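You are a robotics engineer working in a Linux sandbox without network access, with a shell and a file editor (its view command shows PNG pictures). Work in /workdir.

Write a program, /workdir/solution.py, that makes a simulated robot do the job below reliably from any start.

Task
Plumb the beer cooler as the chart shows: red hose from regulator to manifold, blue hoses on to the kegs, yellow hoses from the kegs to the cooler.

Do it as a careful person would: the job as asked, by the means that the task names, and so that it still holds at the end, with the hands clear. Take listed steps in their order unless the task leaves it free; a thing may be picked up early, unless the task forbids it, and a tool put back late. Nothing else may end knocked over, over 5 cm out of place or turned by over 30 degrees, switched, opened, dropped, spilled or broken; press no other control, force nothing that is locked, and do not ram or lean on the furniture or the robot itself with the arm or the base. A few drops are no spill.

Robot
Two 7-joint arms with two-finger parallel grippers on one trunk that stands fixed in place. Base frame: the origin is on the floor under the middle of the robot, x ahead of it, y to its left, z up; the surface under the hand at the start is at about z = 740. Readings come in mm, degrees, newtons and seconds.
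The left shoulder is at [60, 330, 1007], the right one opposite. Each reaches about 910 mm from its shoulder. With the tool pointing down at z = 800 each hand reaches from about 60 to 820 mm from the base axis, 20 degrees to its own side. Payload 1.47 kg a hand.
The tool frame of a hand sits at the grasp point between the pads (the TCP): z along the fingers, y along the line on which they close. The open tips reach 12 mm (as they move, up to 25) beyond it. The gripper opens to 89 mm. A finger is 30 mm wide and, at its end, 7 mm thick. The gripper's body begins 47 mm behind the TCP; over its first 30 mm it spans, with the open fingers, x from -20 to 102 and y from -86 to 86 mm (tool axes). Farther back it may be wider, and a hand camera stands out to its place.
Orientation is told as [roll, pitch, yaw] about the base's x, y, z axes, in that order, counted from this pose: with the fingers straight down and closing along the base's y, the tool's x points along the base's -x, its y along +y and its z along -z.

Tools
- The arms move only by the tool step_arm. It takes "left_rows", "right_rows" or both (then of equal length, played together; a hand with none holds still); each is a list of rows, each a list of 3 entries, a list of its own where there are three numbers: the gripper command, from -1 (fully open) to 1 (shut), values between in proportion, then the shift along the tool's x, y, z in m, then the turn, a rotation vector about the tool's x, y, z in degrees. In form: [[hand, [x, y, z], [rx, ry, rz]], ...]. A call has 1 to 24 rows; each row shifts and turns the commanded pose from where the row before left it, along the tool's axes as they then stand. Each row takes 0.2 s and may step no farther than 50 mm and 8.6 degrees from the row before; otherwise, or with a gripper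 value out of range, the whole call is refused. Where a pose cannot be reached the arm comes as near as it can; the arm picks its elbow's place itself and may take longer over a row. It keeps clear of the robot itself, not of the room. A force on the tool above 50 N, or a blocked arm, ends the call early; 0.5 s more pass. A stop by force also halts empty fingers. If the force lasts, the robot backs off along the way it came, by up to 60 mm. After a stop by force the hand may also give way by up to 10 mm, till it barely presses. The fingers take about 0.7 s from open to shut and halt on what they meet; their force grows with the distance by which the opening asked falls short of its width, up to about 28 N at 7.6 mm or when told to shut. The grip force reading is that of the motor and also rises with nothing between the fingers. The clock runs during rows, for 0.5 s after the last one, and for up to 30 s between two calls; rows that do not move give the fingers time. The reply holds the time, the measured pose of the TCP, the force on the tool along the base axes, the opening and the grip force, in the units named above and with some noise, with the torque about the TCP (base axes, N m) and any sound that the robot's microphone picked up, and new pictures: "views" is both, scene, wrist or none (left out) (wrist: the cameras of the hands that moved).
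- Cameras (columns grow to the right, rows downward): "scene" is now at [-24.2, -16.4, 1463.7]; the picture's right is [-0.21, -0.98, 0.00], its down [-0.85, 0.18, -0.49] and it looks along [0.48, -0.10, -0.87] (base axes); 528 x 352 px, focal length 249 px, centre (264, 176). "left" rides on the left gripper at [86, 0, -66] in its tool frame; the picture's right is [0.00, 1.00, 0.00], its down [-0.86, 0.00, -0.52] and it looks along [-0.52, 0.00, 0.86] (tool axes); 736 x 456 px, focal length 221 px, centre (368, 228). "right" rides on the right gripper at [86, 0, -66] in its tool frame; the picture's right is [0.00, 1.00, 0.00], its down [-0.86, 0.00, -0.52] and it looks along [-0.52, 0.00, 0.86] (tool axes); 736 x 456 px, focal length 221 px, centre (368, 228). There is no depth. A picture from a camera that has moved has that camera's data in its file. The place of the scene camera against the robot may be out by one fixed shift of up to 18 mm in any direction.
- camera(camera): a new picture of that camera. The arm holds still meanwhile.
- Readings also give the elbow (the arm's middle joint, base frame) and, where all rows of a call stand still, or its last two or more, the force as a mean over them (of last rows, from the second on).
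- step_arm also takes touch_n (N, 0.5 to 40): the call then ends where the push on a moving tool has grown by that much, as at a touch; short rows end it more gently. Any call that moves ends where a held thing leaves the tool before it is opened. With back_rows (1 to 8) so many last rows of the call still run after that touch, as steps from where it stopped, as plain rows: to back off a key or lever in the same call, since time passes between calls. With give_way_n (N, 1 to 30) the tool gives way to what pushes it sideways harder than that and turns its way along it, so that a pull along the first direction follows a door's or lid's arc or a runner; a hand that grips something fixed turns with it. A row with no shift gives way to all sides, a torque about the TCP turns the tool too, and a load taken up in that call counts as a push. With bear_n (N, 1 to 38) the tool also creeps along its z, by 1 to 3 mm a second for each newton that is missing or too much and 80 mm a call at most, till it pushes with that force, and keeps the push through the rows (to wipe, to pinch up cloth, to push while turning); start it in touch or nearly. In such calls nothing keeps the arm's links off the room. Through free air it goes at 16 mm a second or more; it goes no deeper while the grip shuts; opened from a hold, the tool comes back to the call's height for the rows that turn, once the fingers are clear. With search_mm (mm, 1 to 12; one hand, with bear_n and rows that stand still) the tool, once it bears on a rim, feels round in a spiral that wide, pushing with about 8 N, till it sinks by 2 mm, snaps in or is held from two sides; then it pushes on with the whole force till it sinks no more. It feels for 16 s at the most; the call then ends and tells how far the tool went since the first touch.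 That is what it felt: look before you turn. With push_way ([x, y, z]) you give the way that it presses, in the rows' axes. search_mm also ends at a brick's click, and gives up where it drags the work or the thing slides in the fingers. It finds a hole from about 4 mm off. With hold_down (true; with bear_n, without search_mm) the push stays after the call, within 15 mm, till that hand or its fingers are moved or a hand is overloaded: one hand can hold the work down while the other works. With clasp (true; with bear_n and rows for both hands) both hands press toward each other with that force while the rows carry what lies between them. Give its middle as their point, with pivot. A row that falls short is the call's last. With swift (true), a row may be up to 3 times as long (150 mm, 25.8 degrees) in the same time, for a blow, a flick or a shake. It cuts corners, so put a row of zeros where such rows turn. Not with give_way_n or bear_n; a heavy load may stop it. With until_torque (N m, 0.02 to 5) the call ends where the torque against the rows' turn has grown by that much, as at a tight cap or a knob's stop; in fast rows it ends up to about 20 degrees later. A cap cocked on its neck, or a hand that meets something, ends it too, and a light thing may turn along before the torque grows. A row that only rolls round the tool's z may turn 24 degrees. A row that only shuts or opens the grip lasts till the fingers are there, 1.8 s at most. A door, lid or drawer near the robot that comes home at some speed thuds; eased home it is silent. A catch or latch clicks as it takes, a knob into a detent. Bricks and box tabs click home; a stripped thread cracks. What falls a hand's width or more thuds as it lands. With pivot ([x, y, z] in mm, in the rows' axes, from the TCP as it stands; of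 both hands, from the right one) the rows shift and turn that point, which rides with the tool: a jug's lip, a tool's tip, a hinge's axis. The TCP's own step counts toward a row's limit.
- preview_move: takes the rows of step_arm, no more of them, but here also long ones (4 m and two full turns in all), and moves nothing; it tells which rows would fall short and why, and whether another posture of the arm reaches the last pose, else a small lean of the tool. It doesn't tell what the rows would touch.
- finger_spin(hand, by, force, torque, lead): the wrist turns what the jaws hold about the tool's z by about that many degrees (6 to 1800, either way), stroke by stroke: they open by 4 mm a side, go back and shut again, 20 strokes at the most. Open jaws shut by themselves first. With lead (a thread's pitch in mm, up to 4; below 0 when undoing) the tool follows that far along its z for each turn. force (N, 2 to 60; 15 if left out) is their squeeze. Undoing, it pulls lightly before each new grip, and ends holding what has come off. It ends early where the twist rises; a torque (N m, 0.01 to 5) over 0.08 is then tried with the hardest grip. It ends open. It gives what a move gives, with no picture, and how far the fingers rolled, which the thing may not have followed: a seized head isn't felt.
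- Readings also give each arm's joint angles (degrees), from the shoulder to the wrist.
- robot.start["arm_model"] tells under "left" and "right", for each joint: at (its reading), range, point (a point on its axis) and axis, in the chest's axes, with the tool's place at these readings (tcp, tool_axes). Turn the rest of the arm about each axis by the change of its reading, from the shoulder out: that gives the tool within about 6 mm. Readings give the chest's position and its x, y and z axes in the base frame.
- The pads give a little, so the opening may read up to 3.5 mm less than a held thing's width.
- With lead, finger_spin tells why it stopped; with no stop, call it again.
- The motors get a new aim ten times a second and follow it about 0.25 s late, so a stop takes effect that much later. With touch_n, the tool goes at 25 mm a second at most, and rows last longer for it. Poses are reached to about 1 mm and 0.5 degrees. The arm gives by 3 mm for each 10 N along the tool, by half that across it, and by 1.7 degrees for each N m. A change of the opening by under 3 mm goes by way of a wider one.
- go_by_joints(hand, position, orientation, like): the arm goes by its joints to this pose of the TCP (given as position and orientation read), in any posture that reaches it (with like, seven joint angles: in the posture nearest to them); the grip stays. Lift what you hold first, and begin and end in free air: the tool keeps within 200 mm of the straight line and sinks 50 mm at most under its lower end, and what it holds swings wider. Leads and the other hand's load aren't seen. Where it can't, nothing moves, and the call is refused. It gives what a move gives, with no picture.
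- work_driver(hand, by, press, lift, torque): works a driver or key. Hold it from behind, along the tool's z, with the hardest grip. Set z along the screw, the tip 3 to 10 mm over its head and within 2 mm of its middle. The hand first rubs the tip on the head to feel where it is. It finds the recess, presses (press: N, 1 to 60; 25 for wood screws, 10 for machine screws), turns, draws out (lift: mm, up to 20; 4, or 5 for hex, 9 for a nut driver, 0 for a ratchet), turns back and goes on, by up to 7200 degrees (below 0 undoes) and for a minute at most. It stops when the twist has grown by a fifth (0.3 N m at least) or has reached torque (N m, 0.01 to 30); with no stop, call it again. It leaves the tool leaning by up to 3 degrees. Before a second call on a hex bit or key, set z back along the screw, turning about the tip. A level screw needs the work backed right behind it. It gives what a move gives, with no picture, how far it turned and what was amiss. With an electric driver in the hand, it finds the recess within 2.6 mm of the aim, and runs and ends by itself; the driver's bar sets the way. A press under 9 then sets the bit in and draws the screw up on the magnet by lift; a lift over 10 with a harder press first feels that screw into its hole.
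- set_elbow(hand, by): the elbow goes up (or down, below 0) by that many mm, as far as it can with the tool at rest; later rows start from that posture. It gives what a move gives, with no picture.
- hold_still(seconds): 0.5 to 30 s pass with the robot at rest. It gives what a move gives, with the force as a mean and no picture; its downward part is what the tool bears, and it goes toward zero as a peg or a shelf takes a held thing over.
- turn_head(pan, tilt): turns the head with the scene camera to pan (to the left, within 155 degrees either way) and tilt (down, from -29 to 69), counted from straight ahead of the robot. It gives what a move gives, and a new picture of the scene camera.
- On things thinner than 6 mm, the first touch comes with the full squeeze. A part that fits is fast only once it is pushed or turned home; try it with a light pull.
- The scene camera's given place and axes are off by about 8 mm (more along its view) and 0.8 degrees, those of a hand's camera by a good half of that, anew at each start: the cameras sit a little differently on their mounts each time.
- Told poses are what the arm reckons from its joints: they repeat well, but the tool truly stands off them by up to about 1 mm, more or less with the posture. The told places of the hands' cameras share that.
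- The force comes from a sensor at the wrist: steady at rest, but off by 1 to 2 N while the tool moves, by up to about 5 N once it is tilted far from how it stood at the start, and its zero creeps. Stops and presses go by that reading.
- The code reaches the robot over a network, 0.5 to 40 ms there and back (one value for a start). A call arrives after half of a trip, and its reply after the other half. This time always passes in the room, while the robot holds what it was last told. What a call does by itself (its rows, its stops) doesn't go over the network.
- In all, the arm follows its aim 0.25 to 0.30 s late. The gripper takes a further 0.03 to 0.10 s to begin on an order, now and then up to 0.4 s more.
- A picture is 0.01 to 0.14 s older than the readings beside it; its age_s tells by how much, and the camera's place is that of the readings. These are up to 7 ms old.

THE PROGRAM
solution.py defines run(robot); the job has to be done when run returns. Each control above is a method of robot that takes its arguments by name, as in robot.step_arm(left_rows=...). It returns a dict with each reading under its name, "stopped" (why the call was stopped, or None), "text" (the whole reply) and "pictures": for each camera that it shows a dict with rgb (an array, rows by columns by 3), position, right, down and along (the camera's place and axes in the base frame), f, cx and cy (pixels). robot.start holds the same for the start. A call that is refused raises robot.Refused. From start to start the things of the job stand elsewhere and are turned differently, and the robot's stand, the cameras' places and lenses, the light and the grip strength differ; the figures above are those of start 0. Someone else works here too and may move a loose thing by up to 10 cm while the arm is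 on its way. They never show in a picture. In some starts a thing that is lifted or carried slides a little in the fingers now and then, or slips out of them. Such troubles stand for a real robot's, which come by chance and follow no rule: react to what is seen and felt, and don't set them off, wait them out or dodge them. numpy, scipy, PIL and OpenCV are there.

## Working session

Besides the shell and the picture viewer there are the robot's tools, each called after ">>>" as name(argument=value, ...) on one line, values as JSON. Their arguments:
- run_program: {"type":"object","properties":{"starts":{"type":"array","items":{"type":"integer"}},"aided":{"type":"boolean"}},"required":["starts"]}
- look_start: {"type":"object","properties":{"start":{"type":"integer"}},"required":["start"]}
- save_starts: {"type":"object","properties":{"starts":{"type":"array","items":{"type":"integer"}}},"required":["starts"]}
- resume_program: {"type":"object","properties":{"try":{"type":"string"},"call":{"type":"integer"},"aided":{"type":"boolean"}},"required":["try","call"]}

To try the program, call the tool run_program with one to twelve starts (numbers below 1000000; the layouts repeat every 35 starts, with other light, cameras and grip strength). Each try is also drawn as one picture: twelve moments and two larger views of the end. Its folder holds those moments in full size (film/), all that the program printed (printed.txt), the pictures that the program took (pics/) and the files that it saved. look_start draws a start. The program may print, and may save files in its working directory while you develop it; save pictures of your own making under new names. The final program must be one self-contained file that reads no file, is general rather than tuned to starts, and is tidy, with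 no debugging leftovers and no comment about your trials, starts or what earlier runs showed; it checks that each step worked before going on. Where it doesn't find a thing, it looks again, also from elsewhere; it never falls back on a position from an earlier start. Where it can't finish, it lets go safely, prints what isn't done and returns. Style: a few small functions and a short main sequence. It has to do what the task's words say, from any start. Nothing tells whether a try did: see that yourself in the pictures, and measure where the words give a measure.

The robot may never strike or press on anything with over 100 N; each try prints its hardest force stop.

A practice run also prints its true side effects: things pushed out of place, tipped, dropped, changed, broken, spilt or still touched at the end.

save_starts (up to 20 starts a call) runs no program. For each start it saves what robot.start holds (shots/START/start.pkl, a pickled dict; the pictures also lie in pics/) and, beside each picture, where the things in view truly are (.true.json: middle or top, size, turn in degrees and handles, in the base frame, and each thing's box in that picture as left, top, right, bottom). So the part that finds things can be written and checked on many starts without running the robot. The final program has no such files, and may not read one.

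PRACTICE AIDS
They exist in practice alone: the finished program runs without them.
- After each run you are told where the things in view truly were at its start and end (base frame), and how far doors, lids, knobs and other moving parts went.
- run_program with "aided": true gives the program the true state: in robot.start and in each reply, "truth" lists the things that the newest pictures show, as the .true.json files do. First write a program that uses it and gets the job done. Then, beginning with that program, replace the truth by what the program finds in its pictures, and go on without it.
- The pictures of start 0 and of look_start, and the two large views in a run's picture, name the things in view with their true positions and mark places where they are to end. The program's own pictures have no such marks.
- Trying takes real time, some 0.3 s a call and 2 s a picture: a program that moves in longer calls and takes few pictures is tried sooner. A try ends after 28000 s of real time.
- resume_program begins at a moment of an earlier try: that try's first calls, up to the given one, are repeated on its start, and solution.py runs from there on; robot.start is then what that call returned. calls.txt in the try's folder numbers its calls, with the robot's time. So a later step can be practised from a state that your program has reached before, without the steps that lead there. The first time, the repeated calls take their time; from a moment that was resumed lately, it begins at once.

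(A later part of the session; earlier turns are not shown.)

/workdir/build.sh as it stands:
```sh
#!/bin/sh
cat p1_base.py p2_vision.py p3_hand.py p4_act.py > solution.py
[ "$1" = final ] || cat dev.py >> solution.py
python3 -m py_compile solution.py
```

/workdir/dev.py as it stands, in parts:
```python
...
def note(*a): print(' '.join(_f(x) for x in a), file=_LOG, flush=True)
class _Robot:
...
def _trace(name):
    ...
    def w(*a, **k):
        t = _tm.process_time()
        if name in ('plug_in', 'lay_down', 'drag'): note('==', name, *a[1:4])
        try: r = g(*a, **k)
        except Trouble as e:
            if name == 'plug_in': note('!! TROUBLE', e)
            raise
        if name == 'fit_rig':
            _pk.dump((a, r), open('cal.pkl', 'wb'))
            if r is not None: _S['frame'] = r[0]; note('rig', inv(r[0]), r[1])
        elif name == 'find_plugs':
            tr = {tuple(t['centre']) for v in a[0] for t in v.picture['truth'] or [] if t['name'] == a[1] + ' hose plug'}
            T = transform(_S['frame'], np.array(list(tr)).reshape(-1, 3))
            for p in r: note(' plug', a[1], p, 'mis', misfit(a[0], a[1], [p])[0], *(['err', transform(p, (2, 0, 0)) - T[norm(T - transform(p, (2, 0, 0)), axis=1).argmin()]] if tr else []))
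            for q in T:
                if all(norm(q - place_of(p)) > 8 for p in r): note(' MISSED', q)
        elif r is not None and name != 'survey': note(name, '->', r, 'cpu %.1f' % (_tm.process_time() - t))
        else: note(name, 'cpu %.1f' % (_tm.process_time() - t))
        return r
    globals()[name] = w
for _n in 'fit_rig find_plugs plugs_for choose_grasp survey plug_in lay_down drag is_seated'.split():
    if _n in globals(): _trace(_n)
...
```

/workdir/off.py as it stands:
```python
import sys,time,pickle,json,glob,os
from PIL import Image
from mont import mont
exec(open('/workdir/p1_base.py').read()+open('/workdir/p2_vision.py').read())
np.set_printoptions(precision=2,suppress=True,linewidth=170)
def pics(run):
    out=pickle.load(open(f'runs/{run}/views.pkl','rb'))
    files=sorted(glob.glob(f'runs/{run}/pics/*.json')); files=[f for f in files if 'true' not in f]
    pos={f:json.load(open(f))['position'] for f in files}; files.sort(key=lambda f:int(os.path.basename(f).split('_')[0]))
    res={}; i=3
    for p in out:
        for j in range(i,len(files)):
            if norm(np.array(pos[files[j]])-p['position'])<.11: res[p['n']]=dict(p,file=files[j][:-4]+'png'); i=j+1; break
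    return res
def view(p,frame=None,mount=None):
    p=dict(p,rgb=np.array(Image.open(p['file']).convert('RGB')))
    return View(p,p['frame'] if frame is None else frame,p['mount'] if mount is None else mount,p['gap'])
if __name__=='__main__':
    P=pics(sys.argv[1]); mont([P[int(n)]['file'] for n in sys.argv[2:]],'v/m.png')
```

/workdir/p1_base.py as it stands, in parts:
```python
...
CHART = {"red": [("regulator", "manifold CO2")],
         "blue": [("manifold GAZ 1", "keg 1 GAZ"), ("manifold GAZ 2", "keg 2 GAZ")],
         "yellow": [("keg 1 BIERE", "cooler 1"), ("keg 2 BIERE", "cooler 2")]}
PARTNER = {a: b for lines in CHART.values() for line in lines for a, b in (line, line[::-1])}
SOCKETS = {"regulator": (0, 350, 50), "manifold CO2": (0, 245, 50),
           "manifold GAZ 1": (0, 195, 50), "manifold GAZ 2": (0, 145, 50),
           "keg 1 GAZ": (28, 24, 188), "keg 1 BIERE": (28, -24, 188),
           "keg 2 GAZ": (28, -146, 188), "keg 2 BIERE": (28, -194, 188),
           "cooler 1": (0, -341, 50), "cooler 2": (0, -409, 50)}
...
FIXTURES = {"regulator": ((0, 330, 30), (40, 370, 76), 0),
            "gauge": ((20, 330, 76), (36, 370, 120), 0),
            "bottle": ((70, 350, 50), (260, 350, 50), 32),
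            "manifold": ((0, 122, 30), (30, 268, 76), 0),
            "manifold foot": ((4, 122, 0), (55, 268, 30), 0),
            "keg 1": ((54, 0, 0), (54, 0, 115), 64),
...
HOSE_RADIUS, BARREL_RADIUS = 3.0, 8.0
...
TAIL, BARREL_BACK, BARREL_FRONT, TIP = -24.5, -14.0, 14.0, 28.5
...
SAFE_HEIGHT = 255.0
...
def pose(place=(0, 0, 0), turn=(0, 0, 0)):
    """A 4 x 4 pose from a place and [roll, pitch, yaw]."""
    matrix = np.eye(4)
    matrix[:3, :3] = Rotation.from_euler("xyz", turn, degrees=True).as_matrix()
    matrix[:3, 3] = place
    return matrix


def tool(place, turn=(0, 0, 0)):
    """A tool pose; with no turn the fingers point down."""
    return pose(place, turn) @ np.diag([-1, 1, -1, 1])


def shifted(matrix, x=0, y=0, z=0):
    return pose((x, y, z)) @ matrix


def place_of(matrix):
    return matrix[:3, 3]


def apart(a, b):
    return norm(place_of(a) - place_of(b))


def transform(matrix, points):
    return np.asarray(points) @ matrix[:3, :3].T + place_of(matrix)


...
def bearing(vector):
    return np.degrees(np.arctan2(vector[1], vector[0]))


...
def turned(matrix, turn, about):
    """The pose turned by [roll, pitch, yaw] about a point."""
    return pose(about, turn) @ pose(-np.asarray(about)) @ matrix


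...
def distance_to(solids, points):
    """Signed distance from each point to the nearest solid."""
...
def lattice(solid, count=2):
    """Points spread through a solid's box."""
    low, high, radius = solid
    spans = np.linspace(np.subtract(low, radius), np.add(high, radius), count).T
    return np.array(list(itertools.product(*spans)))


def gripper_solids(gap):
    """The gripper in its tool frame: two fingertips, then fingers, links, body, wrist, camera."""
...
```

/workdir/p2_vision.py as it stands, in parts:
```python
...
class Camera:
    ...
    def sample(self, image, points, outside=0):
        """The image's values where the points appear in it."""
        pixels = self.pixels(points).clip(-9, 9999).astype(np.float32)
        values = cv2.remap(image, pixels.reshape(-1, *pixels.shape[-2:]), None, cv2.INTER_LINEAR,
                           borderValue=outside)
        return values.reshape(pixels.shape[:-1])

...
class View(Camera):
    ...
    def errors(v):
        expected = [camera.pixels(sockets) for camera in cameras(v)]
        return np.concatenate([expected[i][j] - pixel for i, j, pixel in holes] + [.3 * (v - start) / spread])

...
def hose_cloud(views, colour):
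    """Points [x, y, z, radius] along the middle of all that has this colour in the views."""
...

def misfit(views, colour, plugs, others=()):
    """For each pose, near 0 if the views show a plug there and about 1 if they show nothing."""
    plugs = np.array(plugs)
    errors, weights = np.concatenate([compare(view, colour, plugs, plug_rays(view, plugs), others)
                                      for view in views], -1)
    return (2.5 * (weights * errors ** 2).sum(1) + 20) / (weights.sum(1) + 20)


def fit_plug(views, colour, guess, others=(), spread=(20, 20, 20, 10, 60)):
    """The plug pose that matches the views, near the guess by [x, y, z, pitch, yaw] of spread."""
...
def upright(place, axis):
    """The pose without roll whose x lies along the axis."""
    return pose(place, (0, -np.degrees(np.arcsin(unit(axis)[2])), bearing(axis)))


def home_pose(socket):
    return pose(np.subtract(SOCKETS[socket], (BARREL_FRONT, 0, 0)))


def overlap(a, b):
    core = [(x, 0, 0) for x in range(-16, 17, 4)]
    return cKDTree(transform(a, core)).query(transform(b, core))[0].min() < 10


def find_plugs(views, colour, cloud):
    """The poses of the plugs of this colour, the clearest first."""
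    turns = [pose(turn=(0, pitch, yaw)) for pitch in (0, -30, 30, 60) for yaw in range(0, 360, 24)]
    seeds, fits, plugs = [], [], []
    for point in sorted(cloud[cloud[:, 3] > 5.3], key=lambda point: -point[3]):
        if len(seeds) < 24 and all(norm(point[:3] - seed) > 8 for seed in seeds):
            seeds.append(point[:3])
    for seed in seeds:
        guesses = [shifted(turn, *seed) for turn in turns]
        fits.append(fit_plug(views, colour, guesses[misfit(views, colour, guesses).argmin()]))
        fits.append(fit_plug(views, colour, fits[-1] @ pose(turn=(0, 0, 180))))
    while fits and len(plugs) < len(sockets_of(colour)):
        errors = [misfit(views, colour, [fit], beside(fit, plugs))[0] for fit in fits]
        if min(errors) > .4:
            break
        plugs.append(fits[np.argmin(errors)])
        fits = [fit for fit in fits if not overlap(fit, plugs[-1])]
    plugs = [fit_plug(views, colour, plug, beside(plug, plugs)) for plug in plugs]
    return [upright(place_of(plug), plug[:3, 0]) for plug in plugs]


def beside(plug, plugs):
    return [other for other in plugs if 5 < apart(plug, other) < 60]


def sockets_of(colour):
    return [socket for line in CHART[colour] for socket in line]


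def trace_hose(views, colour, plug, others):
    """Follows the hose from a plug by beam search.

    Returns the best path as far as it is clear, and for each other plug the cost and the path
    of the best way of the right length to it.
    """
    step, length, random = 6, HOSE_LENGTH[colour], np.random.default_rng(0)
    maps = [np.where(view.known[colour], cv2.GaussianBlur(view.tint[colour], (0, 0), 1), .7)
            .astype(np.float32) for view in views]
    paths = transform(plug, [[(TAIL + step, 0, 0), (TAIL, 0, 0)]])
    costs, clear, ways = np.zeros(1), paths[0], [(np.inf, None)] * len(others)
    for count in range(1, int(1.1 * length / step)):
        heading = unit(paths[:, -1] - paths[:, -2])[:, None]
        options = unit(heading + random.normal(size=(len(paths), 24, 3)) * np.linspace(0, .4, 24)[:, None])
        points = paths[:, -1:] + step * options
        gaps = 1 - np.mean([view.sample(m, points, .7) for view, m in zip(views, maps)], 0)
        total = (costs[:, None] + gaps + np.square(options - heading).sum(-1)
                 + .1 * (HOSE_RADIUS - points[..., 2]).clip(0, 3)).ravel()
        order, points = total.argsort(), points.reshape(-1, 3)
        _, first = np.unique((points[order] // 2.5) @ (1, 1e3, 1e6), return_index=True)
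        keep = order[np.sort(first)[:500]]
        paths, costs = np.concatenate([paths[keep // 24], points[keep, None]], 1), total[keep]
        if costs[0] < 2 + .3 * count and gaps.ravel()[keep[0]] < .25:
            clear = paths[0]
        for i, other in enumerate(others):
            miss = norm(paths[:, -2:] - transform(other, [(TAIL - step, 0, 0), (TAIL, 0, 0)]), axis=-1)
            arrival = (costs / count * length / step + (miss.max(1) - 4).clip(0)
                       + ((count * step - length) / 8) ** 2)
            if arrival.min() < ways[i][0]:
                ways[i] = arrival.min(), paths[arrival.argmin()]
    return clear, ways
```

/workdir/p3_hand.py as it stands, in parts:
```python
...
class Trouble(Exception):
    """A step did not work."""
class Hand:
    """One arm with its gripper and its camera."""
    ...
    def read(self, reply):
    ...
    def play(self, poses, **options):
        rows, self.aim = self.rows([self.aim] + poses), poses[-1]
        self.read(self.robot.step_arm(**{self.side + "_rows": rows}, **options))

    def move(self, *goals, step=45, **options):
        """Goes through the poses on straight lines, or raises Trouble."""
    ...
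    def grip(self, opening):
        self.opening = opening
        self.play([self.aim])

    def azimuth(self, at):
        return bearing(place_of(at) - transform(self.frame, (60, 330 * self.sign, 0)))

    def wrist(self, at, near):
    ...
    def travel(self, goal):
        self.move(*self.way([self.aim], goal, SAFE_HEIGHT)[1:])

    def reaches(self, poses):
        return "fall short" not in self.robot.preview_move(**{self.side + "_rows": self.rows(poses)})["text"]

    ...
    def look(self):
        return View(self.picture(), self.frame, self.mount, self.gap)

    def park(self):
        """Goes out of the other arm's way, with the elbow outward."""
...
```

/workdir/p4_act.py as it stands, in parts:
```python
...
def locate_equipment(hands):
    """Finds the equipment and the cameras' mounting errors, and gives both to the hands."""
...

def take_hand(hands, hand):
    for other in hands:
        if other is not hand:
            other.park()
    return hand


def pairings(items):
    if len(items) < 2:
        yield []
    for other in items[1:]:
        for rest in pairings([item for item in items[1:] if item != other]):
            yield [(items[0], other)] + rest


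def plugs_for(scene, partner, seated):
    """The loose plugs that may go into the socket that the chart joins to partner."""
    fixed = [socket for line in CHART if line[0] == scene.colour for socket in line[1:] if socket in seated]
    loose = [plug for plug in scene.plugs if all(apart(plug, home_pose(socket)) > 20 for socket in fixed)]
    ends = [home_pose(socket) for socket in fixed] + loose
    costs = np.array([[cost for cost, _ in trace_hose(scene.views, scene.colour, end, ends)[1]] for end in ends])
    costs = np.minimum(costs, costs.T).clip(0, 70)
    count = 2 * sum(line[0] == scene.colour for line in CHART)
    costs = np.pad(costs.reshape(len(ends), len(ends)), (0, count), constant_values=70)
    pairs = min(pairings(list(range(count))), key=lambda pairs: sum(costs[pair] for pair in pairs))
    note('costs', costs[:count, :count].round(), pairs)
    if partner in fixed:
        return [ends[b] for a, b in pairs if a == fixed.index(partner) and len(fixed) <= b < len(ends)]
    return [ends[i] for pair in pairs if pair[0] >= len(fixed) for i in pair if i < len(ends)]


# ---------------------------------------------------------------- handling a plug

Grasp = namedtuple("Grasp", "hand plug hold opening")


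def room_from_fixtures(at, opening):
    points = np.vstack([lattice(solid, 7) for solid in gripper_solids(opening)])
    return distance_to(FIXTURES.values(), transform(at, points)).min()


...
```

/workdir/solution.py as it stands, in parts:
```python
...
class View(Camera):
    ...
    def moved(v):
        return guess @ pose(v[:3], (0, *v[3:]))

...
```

View /workdir/v/m.png

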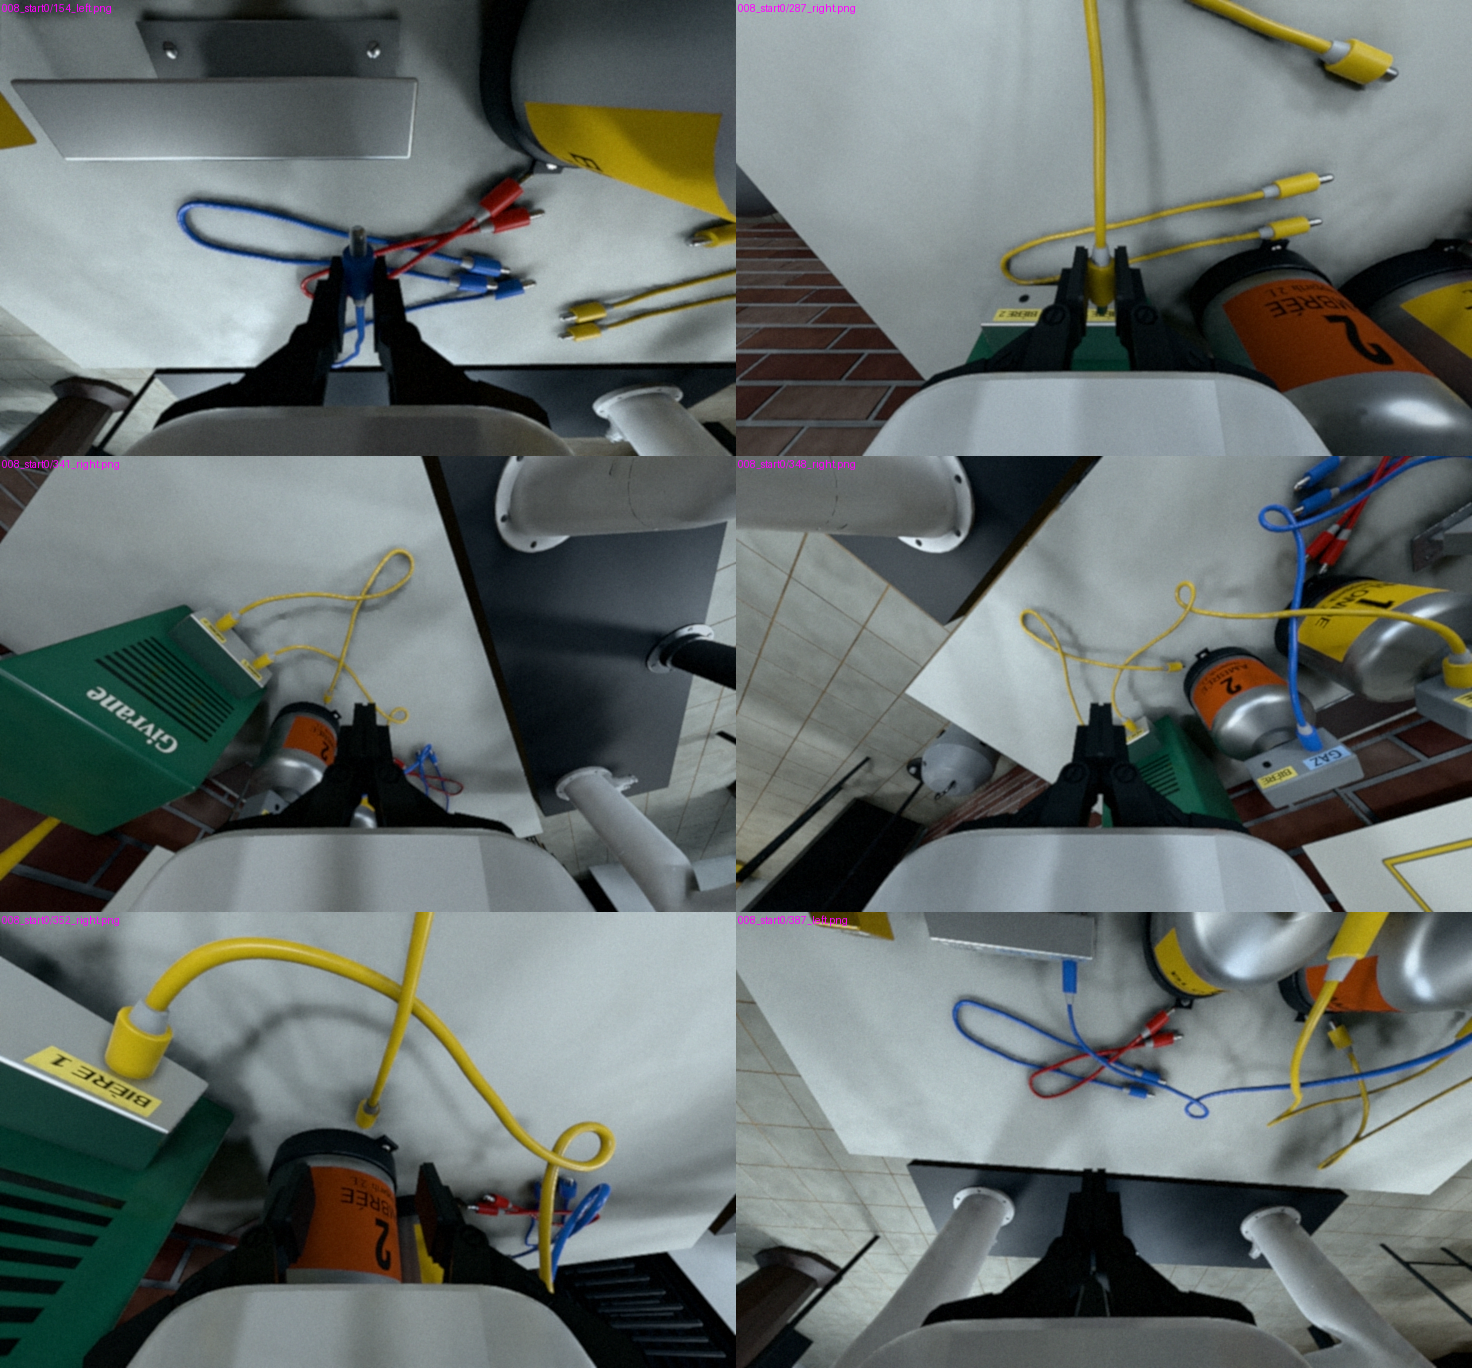

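```bash
cd /workdir
python3 - <<'E'
s=open('p2_vision.py').read()
s=s.replace('''def misfit(views, colour, plugs, others=()):
    """For each pose, near 0 if the views show a plug there and about 1 if they show nothing."""''','''def misfit(views, colour, plugs, others=(), excess=1):
    """For each pose, near 0 if the views show a plug there and about 1 if they show nothing.

    With excess 0, more of the colour beside the plug is not held against it.
    """''')
s=s.replace("(weights * errors ** 2)","(weights * errors.clip(-excess) ** 2)")
s=s.replace('''    return [upright(place_of(plug), plug[:3, 0]) for plug in plugs]
''','''    return [settled(plug) for plug in plugs]


def settled(plug):
    """The plug's pose without roll, and flat on the table if it nearly is."""
    flat = plug[2, 3] + abs(plug[2, 0]) * BARREL_FRONT < BARREL_RADIUS + 2.2
    return upright((*plug[:2, 3], BARREL_RADIUS if flat else plug[2, 3]), plug[:3, 0] * (1, 1, not flat))
''')
s=s.replace('''    maps = [np.where(view.known[colour], cv2.GaussianBlur(view.tint[colour], (0, 0), 1), .7)
            .astype(np.float32) for view in views]''','''    maps = [np.where(view.known[colour], np.tanh(2.5 * cv2.GaussianBlur(view.tint[colour], (0, 0), 1)), .8)
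            .astype(np.float32) for view in views]''').replace("view.sample(m, points, .7)","view.sample(m, points, .8)")
s=s.replace("if costs[0] < 2 + .3 * count and gaps.ravel()[keep[0]] < .25:","if count <= 40 and costs[0] < 3 + .3 * count:")
open('p2_vision.py','w').write(s)

s=open('p4_act.py').read()
s=s[:s.index('Scene = ')]+'''def take_hand(hands, hand):
    for other in hands:
        if other is not hand:
            other.park()
    return hand


class Scene:
    """What four pictures from above show of the hoses of one colour."""

    def __init__(self, hands, colour, snapped, offset):
        x, y = np.add((-140, {"red": 180, "blue": 90, "yellow": -230}[colour]), offset)
        hand = take_hand(hands, hands[colour == "yellow"])
        self.colour, self.views, hand.opening = colour, [], 0
        for ahead, aside in ((70, 80), (-55, 130), (-55, -60), (70, -130)):
            hand.travel(tool((x + ahead, y + aside * hand.sign, SAFE_HEIGHT), (0, 0, 180)))
            self.views.append(hand.look())
        clouds = {name: hose_cloud(self.views, name) for name in CHART}
        self.hoses = np.vstack(list(clouds.values()))
        self.seated = [socket for socket in sockets_of(colour) if socket in snapped and self.holds(socket)]
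        self.loose = [plug for plug in find_plugs(self.views, colour, clouds[colour])
                      if not any(overlap(plug, home_pose(socket)) for socket in self.seated)]
        self.solids = [*FIXTURES.values()] + [
            (*transform(home_pose(socket), [(TAIL, 0, 0), (0, 0, 0)]), BARREL_RADIUS)
            for socket in snapped if socket in self.seated or socket not in sockets_of(colour)]

    def holds(self, socket):
        """Whether a plug is seen to sit home in the socket."""
        plug = fit_plug(self.views, self.colour, home_pose(socket), spread=(5, .5, .2, 1, 1))
        note(' holds', socket, inv(home_pose(socket)) @ plug, misfit(self.views, self.colour, [plug], excess=0))
        return (misfit(self.views, self.colour, [plug], excess=0)[0] < .4
                and home_pose(socket)[0, 3] - plug[0, 3] < 3.5)

    def pairs(self):
        """Which ends belong to one hose: (end, other end, path), an end being a socket or a loose plug."""
        count = len(sockets_of(self.colour))
        ends = (self.seated + self.loose + [None] * count)[:count]
        poses = ([home_pose(socket) for socket in self.seated] + self.loose)[:count]
        ways = {(i, j): way for i, plug in enumerate(poses)
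                for j, way in enumerate(trace_hose(self.views, self.colour, plug, poses)[1])}
        cost = {pair: min(50, ways[pair][0], ways[pair[::-1]][0]) for pair in ways}
        best = min(pairings(list(range(count))), key=lambda pairs: sum(cost.get(pair, 50) for pair in pairs))
        note(' costs', {p: round(w[0]) for p, w in ways.items() if p[0] != p[1]}, best)
        return [(ends[i], ends[j], ways.get((i, j), (0, None))[1]) for pair in best for i, j in (pair, pair[::-1])]

    def jobs(self):
        """The loose plugs with the sockets that they may go into next, and the merit of that choice."""
        free = [socket for socket in sockets_of(self.colour) if not {socket, PARTNER[socket]} & {*self.seated}]
        firsts, seconds = [], []
        for end, other, path in self.pairs():
            if isinstance(end, np.ndarray) and isinstance(other, str):
                seconds += [Job(end, PARTNER[other], 0)] * (PARTNER[other] not in self.seated)
            elif isinstance(end, np.ndarray):
                firsts += [Job(end, socket, 2 * bend_side(path) * np.sign(SOCKETS[socket][1] - SOCKETS[PARTNER[socket]][1]))
                           for socket in free if SOCKETS[socket][2] <= SOCKETS[PARTNER[socket]][2]]
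        return firsts or seconds

    def clear_of_solids(self, at, opening):
        points = np.vstack([lattice(solid, 7) for solid in gripper_solids(opening)])
        return distance_to(self.solids, transform(at, points)).min() > 2

    def room(self, grasp):
        """The distance from the gripper to other hoses: those beside the grasp and those above it."""
        own = [((TAIL - 10, 0, 0), (BARREL_FRONT + 8, 0, 0), grasp.width / 2 + 2)]
        others = self.hoses[distance_to(own, transform(inv(grasp.target), self.hoses[:, :3])) > 0]
        local = transform(inv(grasp.target @ grasp.hold), others[:, :3])
        room = distance_to(gripper_solids(grasp.opening), local) - others[:, 3]
        low = local[:, 2] > -5
        return room[low].min(initial=20), room[~low].min(initial=20)


def pairings(items):
    if not items:
        yield []
    for other in items[1:]:
        for rest in pairings([item for item in items[1:] if item != other]):
            yield [(items[0], other)] + rest


def bend_side(path):
    """1 if the hose bends to the left, -1 if to the right. Plugged in against its bend, it curls."""
    return 0 if path is None else np.sign(np.cross(path, np.roll(path, -1, 0))[:, 2].sum())


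# ---------------------------------------------------------------- choosing a grasp

Job = namedtuple("Job", "plug socket merit")
Grasp = namedtuple("Grasp", "job target width hold opening")


def plug_grasps(job):
    return [Grasp(job, job.plug, 2 * BARREL_RADIUS, pose((-6, 0, 0), (0, lean, 0)) @ tool((0, 0, height), (0, 0, flip)), opening)
            for lean, height in ((0, 18.5), (-15, 21.5)) for flip in (180, 0) for opening in (28, 22)]


def hose_grasps(scene, job):
    path = trace_hose(scene.views, scene.colour, job.plug, [])[0]
    spots = [upright(np.maximum(path[i], (-np.inf, -np.inf, 7)), (path[i - 2] - path[i + 2]) * (1, 1, 0))
             for i in range(4, len(path) - 2, 2) if abs(path[i - 2, 2] - path[i + 2, 2]) < 12]
    return [Grasp(job, spot, 2 * HOSE_RADIUS, tool((0, 0, 18.5), (0, 0, flip)), 20)
            for spot in spots for flip in (180, 0)]


def ranked(scene, grasps, misses):
    """The grasps that have room, the best first."""
    scored = []
    for grasp in grasps:
        at, (low, high) = grasp.target @ grasp.hold, scene.room(grasp)
        low -= 4 * sum(apart(miss, grasp.target) < 10 for miss in misses)
        score = (min(low, 4) + min(high, 15) / 8 + grasp.opening / 8 + grasp.job.merit - grasp.hold[0, 0] / 2
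                 - 8 * abs(grasp.hold[2, 0]) - apart(grasp.target, grasp.job.plug) / 30)
        if low > -1 and all(scene.clear_of_solids(where, grasp.opening) for where in (at, at @ HOVER)):
            scored.append((score, grasp))
            if grasp.width > 10: note('  option', grasp.job.socket, at, grasp.opening, low, high, score)
    return [grasp for _, grasp in sorted(scored, key=lambda entry: -entry[0])]


HOVER = pose((-15, 0, -70))


def carry_way(hand, scene, poses, goal):
    """Continues the poses from a grasp to the goal, round the equipment and over the hoses."""
    in_socket = any(norm(place_of(poses[-1]) - np.add(place, (-25, 0, 18))) < 15 for place in SOCKETS.values())
    free = shifted(poses[-1], x=-25 * in_socket)
    lifted = shifted(free, z=35)
    back, front = (shifted(end, x=min(0, -115 - end[0, 3])) for end in (lifted, goal))
    line = cKDTree(np.linspace(back[:2, 3], front[:2, 3], 20))
    top = scene.hoses[line.query(scene.hoses[:, :2])[0] < 50, 2].max(initial=0)
    return hand.way(poses + [free, lifted, back], front, top + 45) + [goal]


def before(socket, hold):
    return shifted(home_pose(socket) @ hold, x=-45, z=35)


def free_spot(scene, grasp):
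    """The tool pose from which the held hose is let down so that its plug lies in the open."""
    middle = (SOCKETS[grasp.job.socket][1] + SOCKETS[PARTNER[grasp.job.socket]][1]) / 2
    spots = np.mgrid[-230:-119:10, -120:121:10].reshape(2, -1).T + (0, middle)
    shifts = spots - grasp.job.plug[:2, 3]
    tree, grips = cKDTree(scene.hoses[:, :2]), grasp.target[:2, 3] + shifts
    score = (tree.query(spots)[0].clip(0, 40) + tree.query(grips)[0].clip(0, 20) - abs(norm(shifts, axis=1) - 80) / 5
             - (abs(grips[:, 0] + 180) - 80).clip(0) + RANDOM.normal(size=len(spots)))
    return shifted(grasp.target @ grasp.hold, *shifts[score.argmax()], 45 - grasp.target[2, 3])


def able_hand(hands, scene, grasp, goals):
    """A hand that can make the grasp and go on through the goals, or None."""
    stops = [grasp.target @ grasp.hold, *goals]
    for hand in sorted(hands, key=lambda hand: max(map(hand.stretch, stops))):
        if all(180 < hand.stretch(stop) < 700 for stop in stops):
            poses = take_hand(hands, hand).way([hand.aim], stops[0], SAFE_HEIGHT)
            if hand.reaches(carry_way(hand, scene, poses, goals[0]) + goals[1:]):
                return hand
    return None


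def plan(hands, scene, misses):
    """The next hand, grasp and goal: before the socket if that can be done, else a free spot."""
    jobs = scene.jobs()
    grasps = [grasp for job in jobs for grasp in plug_grasps(job)]
    for grasp in ranked(scene, grasps, misses):
        home = home_pose(grasp.job.socket) @ grasp.hold
        goals = [before(grasp.job.socket, grasp.hold), shifted(home, x=-25), home]
        if all(scene.clear_of_solids(goal, 28) for goal in goals) and (hand := able_hand(hands, scene, grasp, goals)):
            return hand, grasp, True
    for grasp in ranked(scene, grasps + [grasp for job in jobs for grasp in hose_grasps(scene, job)], misses):
        if hand := able_hand(hands, scene, grasp, [free_spot(scene, grasp)]):
            return hand, grasp, False
    raise Trouble("no plug can be taken")


# ---------------------------------------------------------------- handling a plug

def sight(hand, scene, plug):
    """The plug's pose by a close look, which also tells whether it has been moved."""
    views, others = [hand.look()], beside(plug, scene.loose)
    seen = fit_plug(views, scene.colour, plug, others, spread=(10, 10, .2, 1, 30))
    note('close', misfit(views, scene.colour, [seen], others), misfit(views, scene.colour, [seen], excess=0), 'moved', inv(plug) @ seen)
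    if misfit(views, scene.colour, [seen], excess=0)[0] > .35 or apart(seen, plug) > 8:
        raise Trouble("the plug is no longer there")
    return seen if misfit(views, scene.colour, [seen], others)[0] < .25 else plug


def lower(hand, goal):
    """Feels its way down to the goal and tells how far from it the hand ended."""
    with suppress(Trouble):
        hand.move(goal, step=4, touch_n=6)
    return apart(hand.pose, goal)


def pick(hand, scene, grasp):
    hand.opening = 0
    hand.travel(grasp.target @ grasp.hold @ HOVER)
    at = (sight(hand, scene, grasp.target) if grasp.target is grasp.job.plug else grasp.target) @ grasp.hold
    hand.move(at @ pose((0, 0, -26)), touch_n=10)
    hand.grip(grasp.opening)
    if lower(hand, at) > 3.5:
        raise Trouble("something is under the fingers")
    hand.grip(0)
    check_held(hand, grasp)


def check_held(hand, grasp):
    if not grasp.width - 4 < hand.gap < grasp.width + 2:
        raise Trouble("the fingers do not hold it")


def push(hand, poses, **options):
    hand.play(poses, bear_n=20, push_way=hand.aim[0, :3].tolist(), **options)


def insert(hand, colour, grasp):
    """Pushes the held plug into its socket until it snaps, rocking it if it sticks."""
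    check_held(hand, grasp)
    view, mouth = hand.look(), SOCKETS[grasp.job.socket]
    plug = fit_plug([view], colour, view.tool @ inv(grasp.hold), spread=(5, .3, 1, 2, .3))
    note('in hand', misfit([view], colour, [plug]), grasp.hold @ inv(view.tool) @ plug)
    home = home_pose(grasp.job.socket) @ inv(plug) @ view.tool
    hand.move(turned(shifted(home, x=BARREL_FRONT - TIP - 5), (0, -2, 0), mouth), touch_n=10)
    hand.sounds = ""
    push(hand, [hand.aim] * 4, search_mm=6)
    for turn in ((0, -5, 0), (0, 0, 4), (0, 10, 0)):
        if "snap" not in hand.sounds:
            note('wiggle', turn, inv(home) @ hand.pose)
            push(hand, [turned(hand.aim, np.multiply(turn, np.sin(phase)), mouth)
                        for phase in np.linspace(0, 2 * np.pi, 17)])
    note('depth', place_of(hand.pose) - place_of(home))
    if "snap" not in hand.sounds:
        hand.move(shifted(hand.aim, x=-40), step=10)
        raise Trouble("the plug did not snap in")


def let_go(hand, opening):
    hand.grip(opening)
    hand.move(hand.aim @ pose((0, 0, -40)), step=15)


def carry(hand, scene, goal):
    hand.move(*carry_way(hand, scene, [hand.aim], goal)[1:], step=25)


def lay_down(hand, scene, grasp):
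    carry(hand, scene, free_spot(scene, grasp))
    lower(hand, shifted(hand.aim, z=-36))


def shift_plug(hand, scene, grasp, into_socket):
    """Takes the plug to its socket or to a free spot. The hand ends empty whatever happens."""
    try:
        pick(hand, scene, grasp)
        if not into_socket:
            return lay_down(hand, scene, grasp)
        try:
            carry(hand, scene, before(grasp.job.socket, grasp.hold))
            insert(hand, scene.colour, grasp)
        except Trouble:
            if hand.gap > 2:
                lay_down(hand, scene, grasp)
            raise
    finally:
        let_go(hand, max(grasp.opening, hand.gap + 4))


def connect(hands, colour, snapped):
    """Plugs in what is missing of one colour and returns the sockets that are still empty."""
    misses, offset = [], (0, 0)
    for _ in range(3 * len(sockets_of(colour))):
        scene = Scene(hands, colour, snapped, offset)
        if len(scene.seated) == len(sockets_of(colour)):
            break
        offset = RANDOM.uniform((-15, -70), (15, 70))
        try:
            hand, grasp, into_socket = plan(hands, scene, misses)
            misses.append(grasp.target)
            shift_plug(hand, scene, grasp, into_socket)
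            if into_socket:
                snapped.add(grasp.job.socket)
            misses, offset = [], (0, 0)
        except Trouble as trouble:
            note("!! TROUBLE", colour, trouble)
            print(f"{colour} hose: {trouble}"[:60])
    return [socket for socket in sockets_of(colour) if socket not in scene.seated]


RANDOM = np.random.default_rng(0)


def run(robot):
    hands, snapped, empty = [Hand(robot, "left"), Hand(robot, "right")], set(), {}
    locate_equipment(hands)
    for colour in list(CHART):
        empty[colour] = connect(hands, colour, snapped)
    for hand in hands:
        hand.park()
    print("not done:", sum(empty.values(), []))
'''
open('p4_act.py','w').write(s)
s=open('p3_hand.py').read()
s=s.replace('''    def azimuth(self, at):
        return bearing(place_of(at) - transform(self.frame, (60, 330 * self.sign, 0)))
''','''    def from_shoulder(self, at):
        return (place_of(at) - transform(self.frame, (60, 330 * self.sign, 0)))[:2]

    def azimuth(self, at):
        return bearing(self.from_shoulder(at))

    def stretch(self, at):
        return norm(self.from_shoulder(at))
''')
open('p3_hand.py','w').write(s)
s=open('dev.py').read()
s=s.replace("if name in ('plug_in', 'lay_down', 'drag'): note('==', name, *a[1:4])","if name == 'shift_plug': note('==', a[0], a[1].colour, a[2].job.socket, 'INSERT' if a[3] else 'DRAG', *a[2][1:], 'merit', a[2].job.merit)\n        if name == 'lay_down': note('lay_down')")
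s=s.replace("""        elif r is not None and name != 'survey': note(name, '->', r, 'cpu %.1f' % (_tm.process_time() - t))
        else: note(name, 'cpu %.1f' % (_tm.process_time() - t))""","""        elif name == 'plan': note(name, 'cpu %.1f' % (_tm.process_time() - t))""")
s=s.replace("'fit_rig find_plugs plugs_for choose_grasp survey plug_in lay_down drag is_seated'","'fit_rig find_plugs plan shift_plug lay_down'")
s=s.replace("        elif name == 'find_plugs':\n","        elif name == 'find_plugs':\n            note('SURVEY', a[1], a[0])\n")
open('dev.py','w').write(s)
E
./build.sh
```

```text
(no output)
```

>>> run_program(starts=[0,12,4,9,18,19], aided=true)

```text
start 0: the program ran to its end; ended at 834 s after 456 calls; force stops 0; side effects: none; picture: runs/009_start0/film.png
truly, at the start (base frame, mm): red hose middle [382.0, 126.0, 748.0]; red hose plug middle [454.0, 31.0, 749.0], turned -87.0 degrees; red hose plug middle [431.0, 16.0, 748.0], turned -159.0 degrees; blue hose middle [401.0, 181.0, 744.0]; blue hose plug middle [356.0, 31.0, 748.0], turned 90.0 degrees; blue hose plug middle [380.0, 24.0, 748.0], turned 147.0 degrees; blue hose middle [285.0, 147.0, 744.0]; blue hose plug middle [289.0, -11.0, 748.0], turned 162.0 degrees; blue hose plug middle [331.0, -5.0, 748.0], turned 46.0 degrees; yellow hose middle [477.0, -326.0, 744.0]; yellow hose plug middle [412.0, -181.0, 748.0], turned 41.0 degrees; yellow hose plug middle [453.0, -170.0, 748.0], turned 141.0 degrees; yellow hose middle [347.0, -265.0, 744.0]; yellow hose plug middle [268.0, -127.0, 748.0], turned 47.0 degrees; yellow hose plug middle [307.0, -111.0, 748.0], turned 146.0 degrees
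truly, at the end (base frame, mm): red hose middle [245.0, 388.0, 744.0]; red hose plug middle [320.0, 293.0, 748.0], turned 59.0 degrees; red hose plug middle [335.0, 306.0, 748.0], turned 41.0 degrees; blue hose middle [422.0, 5.0, 847.0]; blue hose plug middle [516.0, -146.0, 928.0], turned 93.0 degrees; blue hose plug middle [488.0, 145.0, 790.0], turned -94.0 degrees; blue hose middle [422.0, 55.0, 829.0]; blue hose plug middle [516.0, 24.0, 928.0], turned -92.0 degrees; blue hose plug middle [488.0, 194.0, 790.0], turned -91.0 degrees; yellow hose middle [384.0, -277.0, 827.0]; yellow hose plug middle [488.0, -409.0, 790.0], turned 88.0 degrees; yellow hose plug middle [516.0, -194.0, 928.0], turned -40.0 degrees; yellow hose middle [309.0, -360.0, 754.0]; yellow hose plug middle [332.0, -185.0, 748.0], turned -19.0 degrees; yellow hose plug middle [488.0, -341.0, 790.0], turned -47.0 degrees
red hose: something is under the fingers
red hose: the fingers do not hold it
red hose: no plug can be taken
red hose: no plug can be taken
blue hose: something is under the fingers
yellow hose: something is under the fingers
yellow hose: something is under the fingers
yellow hose: something is under the fingers
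yellow hose: something is under the fingers
yellow hose: something is under the fingers
yellow hose: something is under the fingers
yellow hose: no plug can be taken
yellow hose: no plug can be taken
yellow hose: no plug can be taken
not done: ['regulator', 'manifold CO2', 'keg 1 BIERE']

start 12: the program ran to its end; ended at 719 s after 390 calls; force stops 1, the hardest at 57 N; side effects: set blue hose b is still touched; set blue hose is still touched; picture: runs/009_start12/film.png
truly, at the start (base frame, mm): red hose middle [466.0, 367.0, 748.0]; red hose plug middle [458.0, 247.0, 749.0], turned -99.0 degrees; red hose plug middle [476.0, 244.0, 748.0], turned -144.0 degrees; blue hose middle [416.0, 342.0, 746.0]; blue hose plug middle [313.0, 220.0, 748.0], turned -33.0 degrees; blue hose plug middle [338.0, 208.0, 748.0], turned -38.0 degrees; blue hose middle [227.0, 331.0, 744.0]; blue hose plug middle [205.0, 174.0, 748.0], turned 153.0 degrees; blue hose plug middle [247.0, 174.0, 748.0], turned 36.0 degrees; yellow hose middle [393.0, -107.0, 744.0]; yellow hose plug middle [421.0, 49.0, 748.0], turned 6.0 degrees; yellow hose plug middle [461.0, 36.0, 748.0], turned 106.0 degrees; yellow hose middle [231.0, -67.0, 744.0]; yellow hose plug middle [256.0, 90.0, 748.0], turned 8.0 degrees; yellow hose plug middle [296.0, 78.0, 748.0], turned 108.0 degrees
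truly, at the end (base frame, mm): red hose middle [378.0, 130.0, 744.0]; red hose plug middle [443.0, 233.0, 748.0], turned -67.0 degrees; red hose plug middle [412.0, 250.0, 748.0], turned -176.0 degrees; blue hose middle [279.0, 98.0, 773.0]; blue hose plug middle [488.0, 245.0, 790.0], turned 95.0 degrees; blue hose plug middle [48.0, -15.0, 750.0], turned 105.0 degrees; blue hose middle [416.0, 177.0, 817.0]; blue hose plug middle [516.0, 124.0, 928.0], turned -97.0 degrees; blue hose plug middle [488.0, 295.0, 790.0], turned 96.0 degrees; yellow hose middle [255.0, -181.0, 745.0]; yellow hose plug middle [348.0, -60.0, 748.0], turned -39.0 degrees; yellow hose plug middle [268.0, -21.0, 748.0], turned -19.0 degrees; yellow hose middle [337.0, -277.0, 768.0]; yellow hose plug middle [488.0, -309.0, 790.0], turned -82.0 degrees; yellow hose plug middle [488.0, -241.0, 790.0], turned -77.0 degrees
red hose: no plug can be taken
red hose: no plug can be taken
red hose: the fingers do not hold it
red hose: no plug can be taken
red hose: no plug can be taken
red hose: the fingers do not hold it
blue hose: something is under the fingers
blue hose: the plug is no longer there
yellow hose: stopped in row 20 (right hand): the force on th
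yellow hose: no plug can be taken
yellow hose: no plug can be taken
yellow hose: no plug can be taken
yellow hose: no plug can be taken
yellow hose: no plug can be taken
yellow hose: no plug can be taken
yellow hose: no plug can be taken
yellow hose: no plug can be taken
not done: ['regulator', 'manifold CO2', 'keg 1 BIERE', 'keg 2 BIERE']

start 4: the program ran to its end; ended at 801 s after 446 calls; force stops 0; side effects: none; picture: runs/009_start4/film.png
truly, at the start (base frame, mm): red hose middle [554.0, 257.0, 744.0]; red hose plug middle [497.0, 146.0, 749.0], turned 67.0 degrees; red hose plug middle [538.0, 134.0, 748.0], turned 128.0 degrees; blue hose middle [490.0, 122.0, 745.0]; blue hose plug middle [535.0, 19.0, 748.0], turned 82.0 degrees; blue hose plug middle [572.0, 1.0, 748.0], turned 141.0 degrees; blue hose middle [357.0, 121.0, 744.0]; blue hose plug middle [311.0, -31.0, 748.0], turned 145.0 degrees; blue hose plug middle [353.0, -38.0, 748.0], turned 27.0 degrees; yellow hose middle [559.0, -287.0, 745.0]; yellow hose plug middle [543.0, -148.0, 748.0], turned 75.0 degrees; yellow hose plug middle [580.0, -129.0, 748.0], turned -166.0 degrees; yellow hose middle [486.0, -210.0, 744.0]; yellow hose plug middle [456.0, -54.0, 748.0], turned 29.0 degrees; yellow hose plug middle [498.0, -52.0, 748.0], turned 123.0 degrees
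truly, at the end (base frame, mm): red hose middle [432.0, 73.0, 759.0]; red hose plug middle [403.0, -78.0, 752.0], turned 37.0 degrees; red hose plug middle [538.0, 22.0, 749.0], turned -1.0 degrees; blue hose middle [466.0, 53.0, 752.0]; blue hose plug middle [588.0, 95.0, 790.0], turned -83.0 degrees; blue hose plug middle [596.0, 83.0, 748.0], turned -157.0 degrees; blue hose middle [468.0, 29.0, 819.0]; blue hose plug middle [616.0, -26.0, 927.0], turned -113.0 degrees; blue hose plug middle [588.0, 145.0, 790.0], turned -89.0 degrees; yellow hose middle [500.0, -354.0, 770.0]; yellow hose plug middle [588.0, -459.0, 790.0], turned -76.0 degrees; yellow hose plug middle [669.0, -315.0, 748.0], turned 121.0 degrees; yellow hose middle [512.0, -231.0, 832.0]; yellow hose plug middle [616.0, -74.0, 928.0], turned -92.0 degrees; yellow hose plug middle [588.0, -391.0, 790.0], turned -72.0 degrees
red hose: no plug can be taken
red hose: no plug can be taken
red hose: no plug can be taken
red hose: no plug can be taken
blue hose: something is under the fingers
blue hose: the plug is no longer there
blue hose: no plug can be taken
blue hose: no plug can be taken
blue hose: no plug can be taken
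blue hose: no plug can be taken
blue hose: no plug can be taken
blue hose: no plug can be taken
blue hose: no plug can be taken
yellow hose: no plug can be taken
yellow hose: no plug can be taken
yellow hose: no plug can be taken
yellow hose: the plug is no longer there
yellow hose: no plug can be taken
yellow hose: no plug can be taken
yellow hose: no plug can be taken
yellow hose: no plug can be taken
not done: ['regulator', 'keg 2 GAZ', 'keg 2 BIERE']

start 9: the program ran to its end; ended at 851 s after 471 calls; force stops 1, the hardest at 60 N; side effects: none; picture: runs/009_start9/film.png
truly, at the start (base frame, mm): red hose middle [461.0, 100.0, 744.0]; red hose plug middle [396.0, -1.0, 748.0], turned -10.0 degrees; red hose plug middle [432.0, -23.0, 748.0], turned 131.0 degrees; blue hose middle [322.0, 26.0, 744.0]; blue hose plug middle [332.0, -132.0, 748.0], turned 164.0 degrees; blue hose plug middle [373.0, -124.0, 748.0], turned 48.0 degrees; blue hose middle [238.0, 59.0, 744.0]; blue hose plug middle [206.0, -96.0, 748.0], turned 149.0 degrees; blue hose plug middle [248.0, -99.0, 748.0], turned 33.0 degrees; yellow hose middle [356.0, -410.0, 744.0]; yellow hose plug middle [342.0, -252.0, 748.0], turned 22.0 degrees; yellow hose plug middle [384.0, -254.0, 748.0], turned 122.0 degrees; yellow hose middle [267.0, -405.0, 744.0]; yellow hose plug middle [238.0, -249.0, 748.0], turned 27.0 degrees; yellow hose plug middle [280.0, -247.0, 748.0], turned 127.0 degrees
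truly, at the end (base frame, mm): red hose middle [410.0, 16.0, 758.0]; red hose plug middle [488.0, 145.0, 790.0], turned 93.0 degrees; red hose plug middle [270.0, -103.0, 749.0], turned -53.0 degrees; blue hose middle [365.0, 23.0, 765.0]; blue hose plug middle [235.0, -115.0, 748.0], turned 140.0 degrees; blue hose plug middle [488.0, 45.0, 790.0], turned -94.0 degrees; blue hose middle [393.0, -4.0, 756.0]; blue hose plug middle [488.0, 95.0, 790.0], turned -89.0 degrees; blue hose plug middle [300.0, -112.0, 748.0], turned -24.0 degrees; yellow hose middle [329.0, -488.0, 754.0]; yellow hose plug middle [359.0, -324.0, 748.0], turned -19.0 degrees; yellow hose plug middle [488.0, -441.0, 790.0], turned -86.0 degrees; yellow hose middle [427.0, -308.0, 829.0]; yellow hose plug middle [488.0, -509.0, 790.0], turned 55.0 degrees; yellow hose plug middle [516.0, -124.0, 928.0], turned 94.0 degrees
red hose: no plug can be taken
red hose: no plug can be taken
red hose: no plug can be taken
red hose: no plug can be taken
red hose: no plug can be taken
blue hose: stopped in row 17 (left hand): the force on the t
blue hose: the plug is no longer there
blue hose: something is under the fingers
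blue hose: something is under the fingers
blue hose: something is under the fingers
blue hose: something is under the fingers
yellow hose: no plug can be taken
yellow hose: no plug can be taken
yellow hose: no plug can be taken
yellow hose: no plug can be taken
yellow hose: no plug can be taken
yellow hose: no plug can be taken
yellow hose: no plug can be taken
yellow hose: no plug can be taken
yellow hose: no plug can be taken
not done: ['regulator', 'keg 1 GAZ', 'keg 2 GAZ', 'keg 2 BIERE']

start 18: the program ran to its end; ended at 718 s after 400 calls; force stops 0; side effects: none; picture: runs/009_start18/film.png
truly, at the start (base frame, mm): red hose middle [469.0, 335.0, 744.0]; red hose plug middle [492.0, 213.0, 748.0], turned 69.0 degrees; red hose plug middle [532.0, 228.0, 748.0], turned 162.0 degrees; blue hose middle [432.0, 244.0, 744.0]; blue hose plug middle [485.0, 94.0, 748.0], turned -180.0 degrees; blue hose plug middle [522.0, 113.0, 748.0], turned 63.0 degrees; blue hose middle [325.0, 385.0, 744.0]; blue hose plug middle [333.0, 227.0, 748.0], turned 164.0 degrees; blue hose plug middle [374.0, 234.0, 748.0], turned 47.0 degrees; yellow hose middle [555.0, -164.0, 744.0]; yellow hose plug middle [516.0, -18.0, 748.0], turned 66.0 degrees; yellow hose plug middle [555.0, -3.0, 748.0], turned 31.0 degrees; yellow hose middle [383.0, -166.0, 744.0]; yellow hose plug middle [368.0, -8.0, 748.0], turned 22.0 degrees; yellow hose plug middle [410.0, -9.0, 748.0], turned 122.0 degrees
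truly, at the end (base frame, mm): red hose middle [470.0, 398.0, 769.0]; red hose plug middle [588.0, 345.0, 790.0], turned -90.0 degrees; red hose plug middle [588.0, 450.0, 790.0], turned -95.0 degrees; blue hose middle [483.0, 201.0, 832.0]; blue hose plug middle [616.0, 124.0, 928.0], turned -89.0 degrees; blue hose plug middle [588.0, 295.0, 790.0], turned -95.0 degrees; blue hose middle [353.0, 249.0, 701.0]; blue hose plug middle [588.0, 245.0, 790.0], turned -90.0 degrees; yellow hose middle [481.0, -208.0, 771.0]; yellow hose plug middle [588.0, -309.0, 790.0], turned -68.0 degrees; yellow hose plug middle [636.0, -184.0, 750.0], turned 106.0 degrees; yellow hose middle [477.0, -79.0, 834.0]; yellow hose plug middle [616.0, 76.0, 928.0], turned -21.0 degrees; yellow hose plug middle [588.0, -241.0, 790.0], turned -57.0 degrees
blue hose: no plug can be taken
blue hose: no plug can be taken
blue hose: no plug can be taken
blue hose: no plug can be taken
blue hose: no plug can be taken
blue hose: the plug is no longer there
blue hose: the plug is no longer there
blue hose: no plug can be taken
blue hose: no plug can be taken
yellow hose: no plug can be taken
yellow hose: no plug can be taken
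yellow hose: no plug can be taken
yellow hose: no plug can be taken
yellow hose: no plug can be taken
yellow hose: no plug can be taken
yellow hose: no plug can be taken
yellow hose: no plug can be taken
yellow hose: no plug can be taken
not done: ['keg 2 GAZ', 'keg 2 BIERE']

start 19: the program ran to its end; ended at 915 s after 503 calls; force stops 0; side effects: set blue hose a on the floor; set blue hose b on the floor; set blue hose a is still touched; picture: runs/009_start19/film.png
truly, at the start (base frame, mm): red hose middle [347.0, 190.0, 746.0]; red hose plug middle [381.0, 67.0, 748.0], turned 9.0 degrees; red hose plug middle [457.0, 118.0, 748.0], turned 47.0 degrees; blue hose middle [339.0, 50.0, 744.0]; blue hose plug middle [342.0, -104.0, 748.0], turned -173.0 degrees; blue hose plug middle [390.0, -105.0, 748.0], turned 175.0 degrees; blue hose middle [222.0, 39.0, 744.0]; blue hose plug middle [240.0, -119.0, 748.0], turned 174.0 degrees; blue hose plug middle [281.0, -108.0, 748.0], turned 53.0 degrees; yellow hose middle [330.0, -377.0, 745.0]; yellow hose plug middle [373.0, -227.0, 748.0], turned -22.0 degrees; yellow hose plug middle [390.0, -230.0, 748.0], turned -18.0 degrees; yellow hose middle [266.0, -393.0, 750.0]; yellow hose plug middle [186.0, -259.0, 749.0], turned 16.0 degrees; yellow hose plug middle [231.0, -241.0, 748.0], turned 10.0 degrees
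truly, at the end (base frame, mm): red hose middle [375.0, 278.0, 757.0]; red hose plug middle [488.0, 250.0, 790.0], turned 87.0 degrees; red hose plug middle [502.0, 280.0, 748.0], turned 83.0 degrees; blue hose middle [347.0, -6.0, 753.0]; blue hose plug middle [154.0, -45.0, 748.0], turned 94.0 degrees; blue hose plug middle [488.0, 95.0, 790.0], turned -113.0 degrees; yellow hose middle [331.0, -413.0, 746.0]; yellow hose plug middle [358.0, -258.0, 748.0], turned -16.0 degrees; yellow hose plug middle [383.0, -266.0, 748.0], turned -3.0 degrees; yellow hose middle [345.0, -509.0, 769.0]; yellow hose plug middle [488.0, -509.0, 790.0], turned -95.0 degrees; yellow hose plug middle [488.0, -441.0, 790.0], turned -92.0 degrees
red hose: no plug can be taken
red hose: no plug can be taken
red hose: no plug can be taken
blue hose: the plug is no longer there
blue hose: something is under the fingers
blue hose: the fingers do not hold it
blue hose: the fingers do not hold it
blue hose: the fingers do not hold it
blue hose: the fingers do not hold it
blue hose: the fingers do not hold it
blue hose: the fingers do not hold it
blue hose: something is under the fingers
blue hose: no plug can be taken
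blue hose: something is under the fingers
yellow hose: no plug can be taken
yellow hose: no plug can be taken
yellow hose: no plug can be taken
yellow hose: no plug can be taken
yellow hose: no plug can be taken
yellow hose: no plug can be taken
yellow hose: no plug can be taken
yellow hose: no plug can be taken
yellow hose: no plug can be taken
not done: ['manifold CO2', 'keg 1 GAZ', 'manifold GAZ 2', 'keg 2 GAZ', 'keg 1 BIERE', 'keg 2 BIERE']
```

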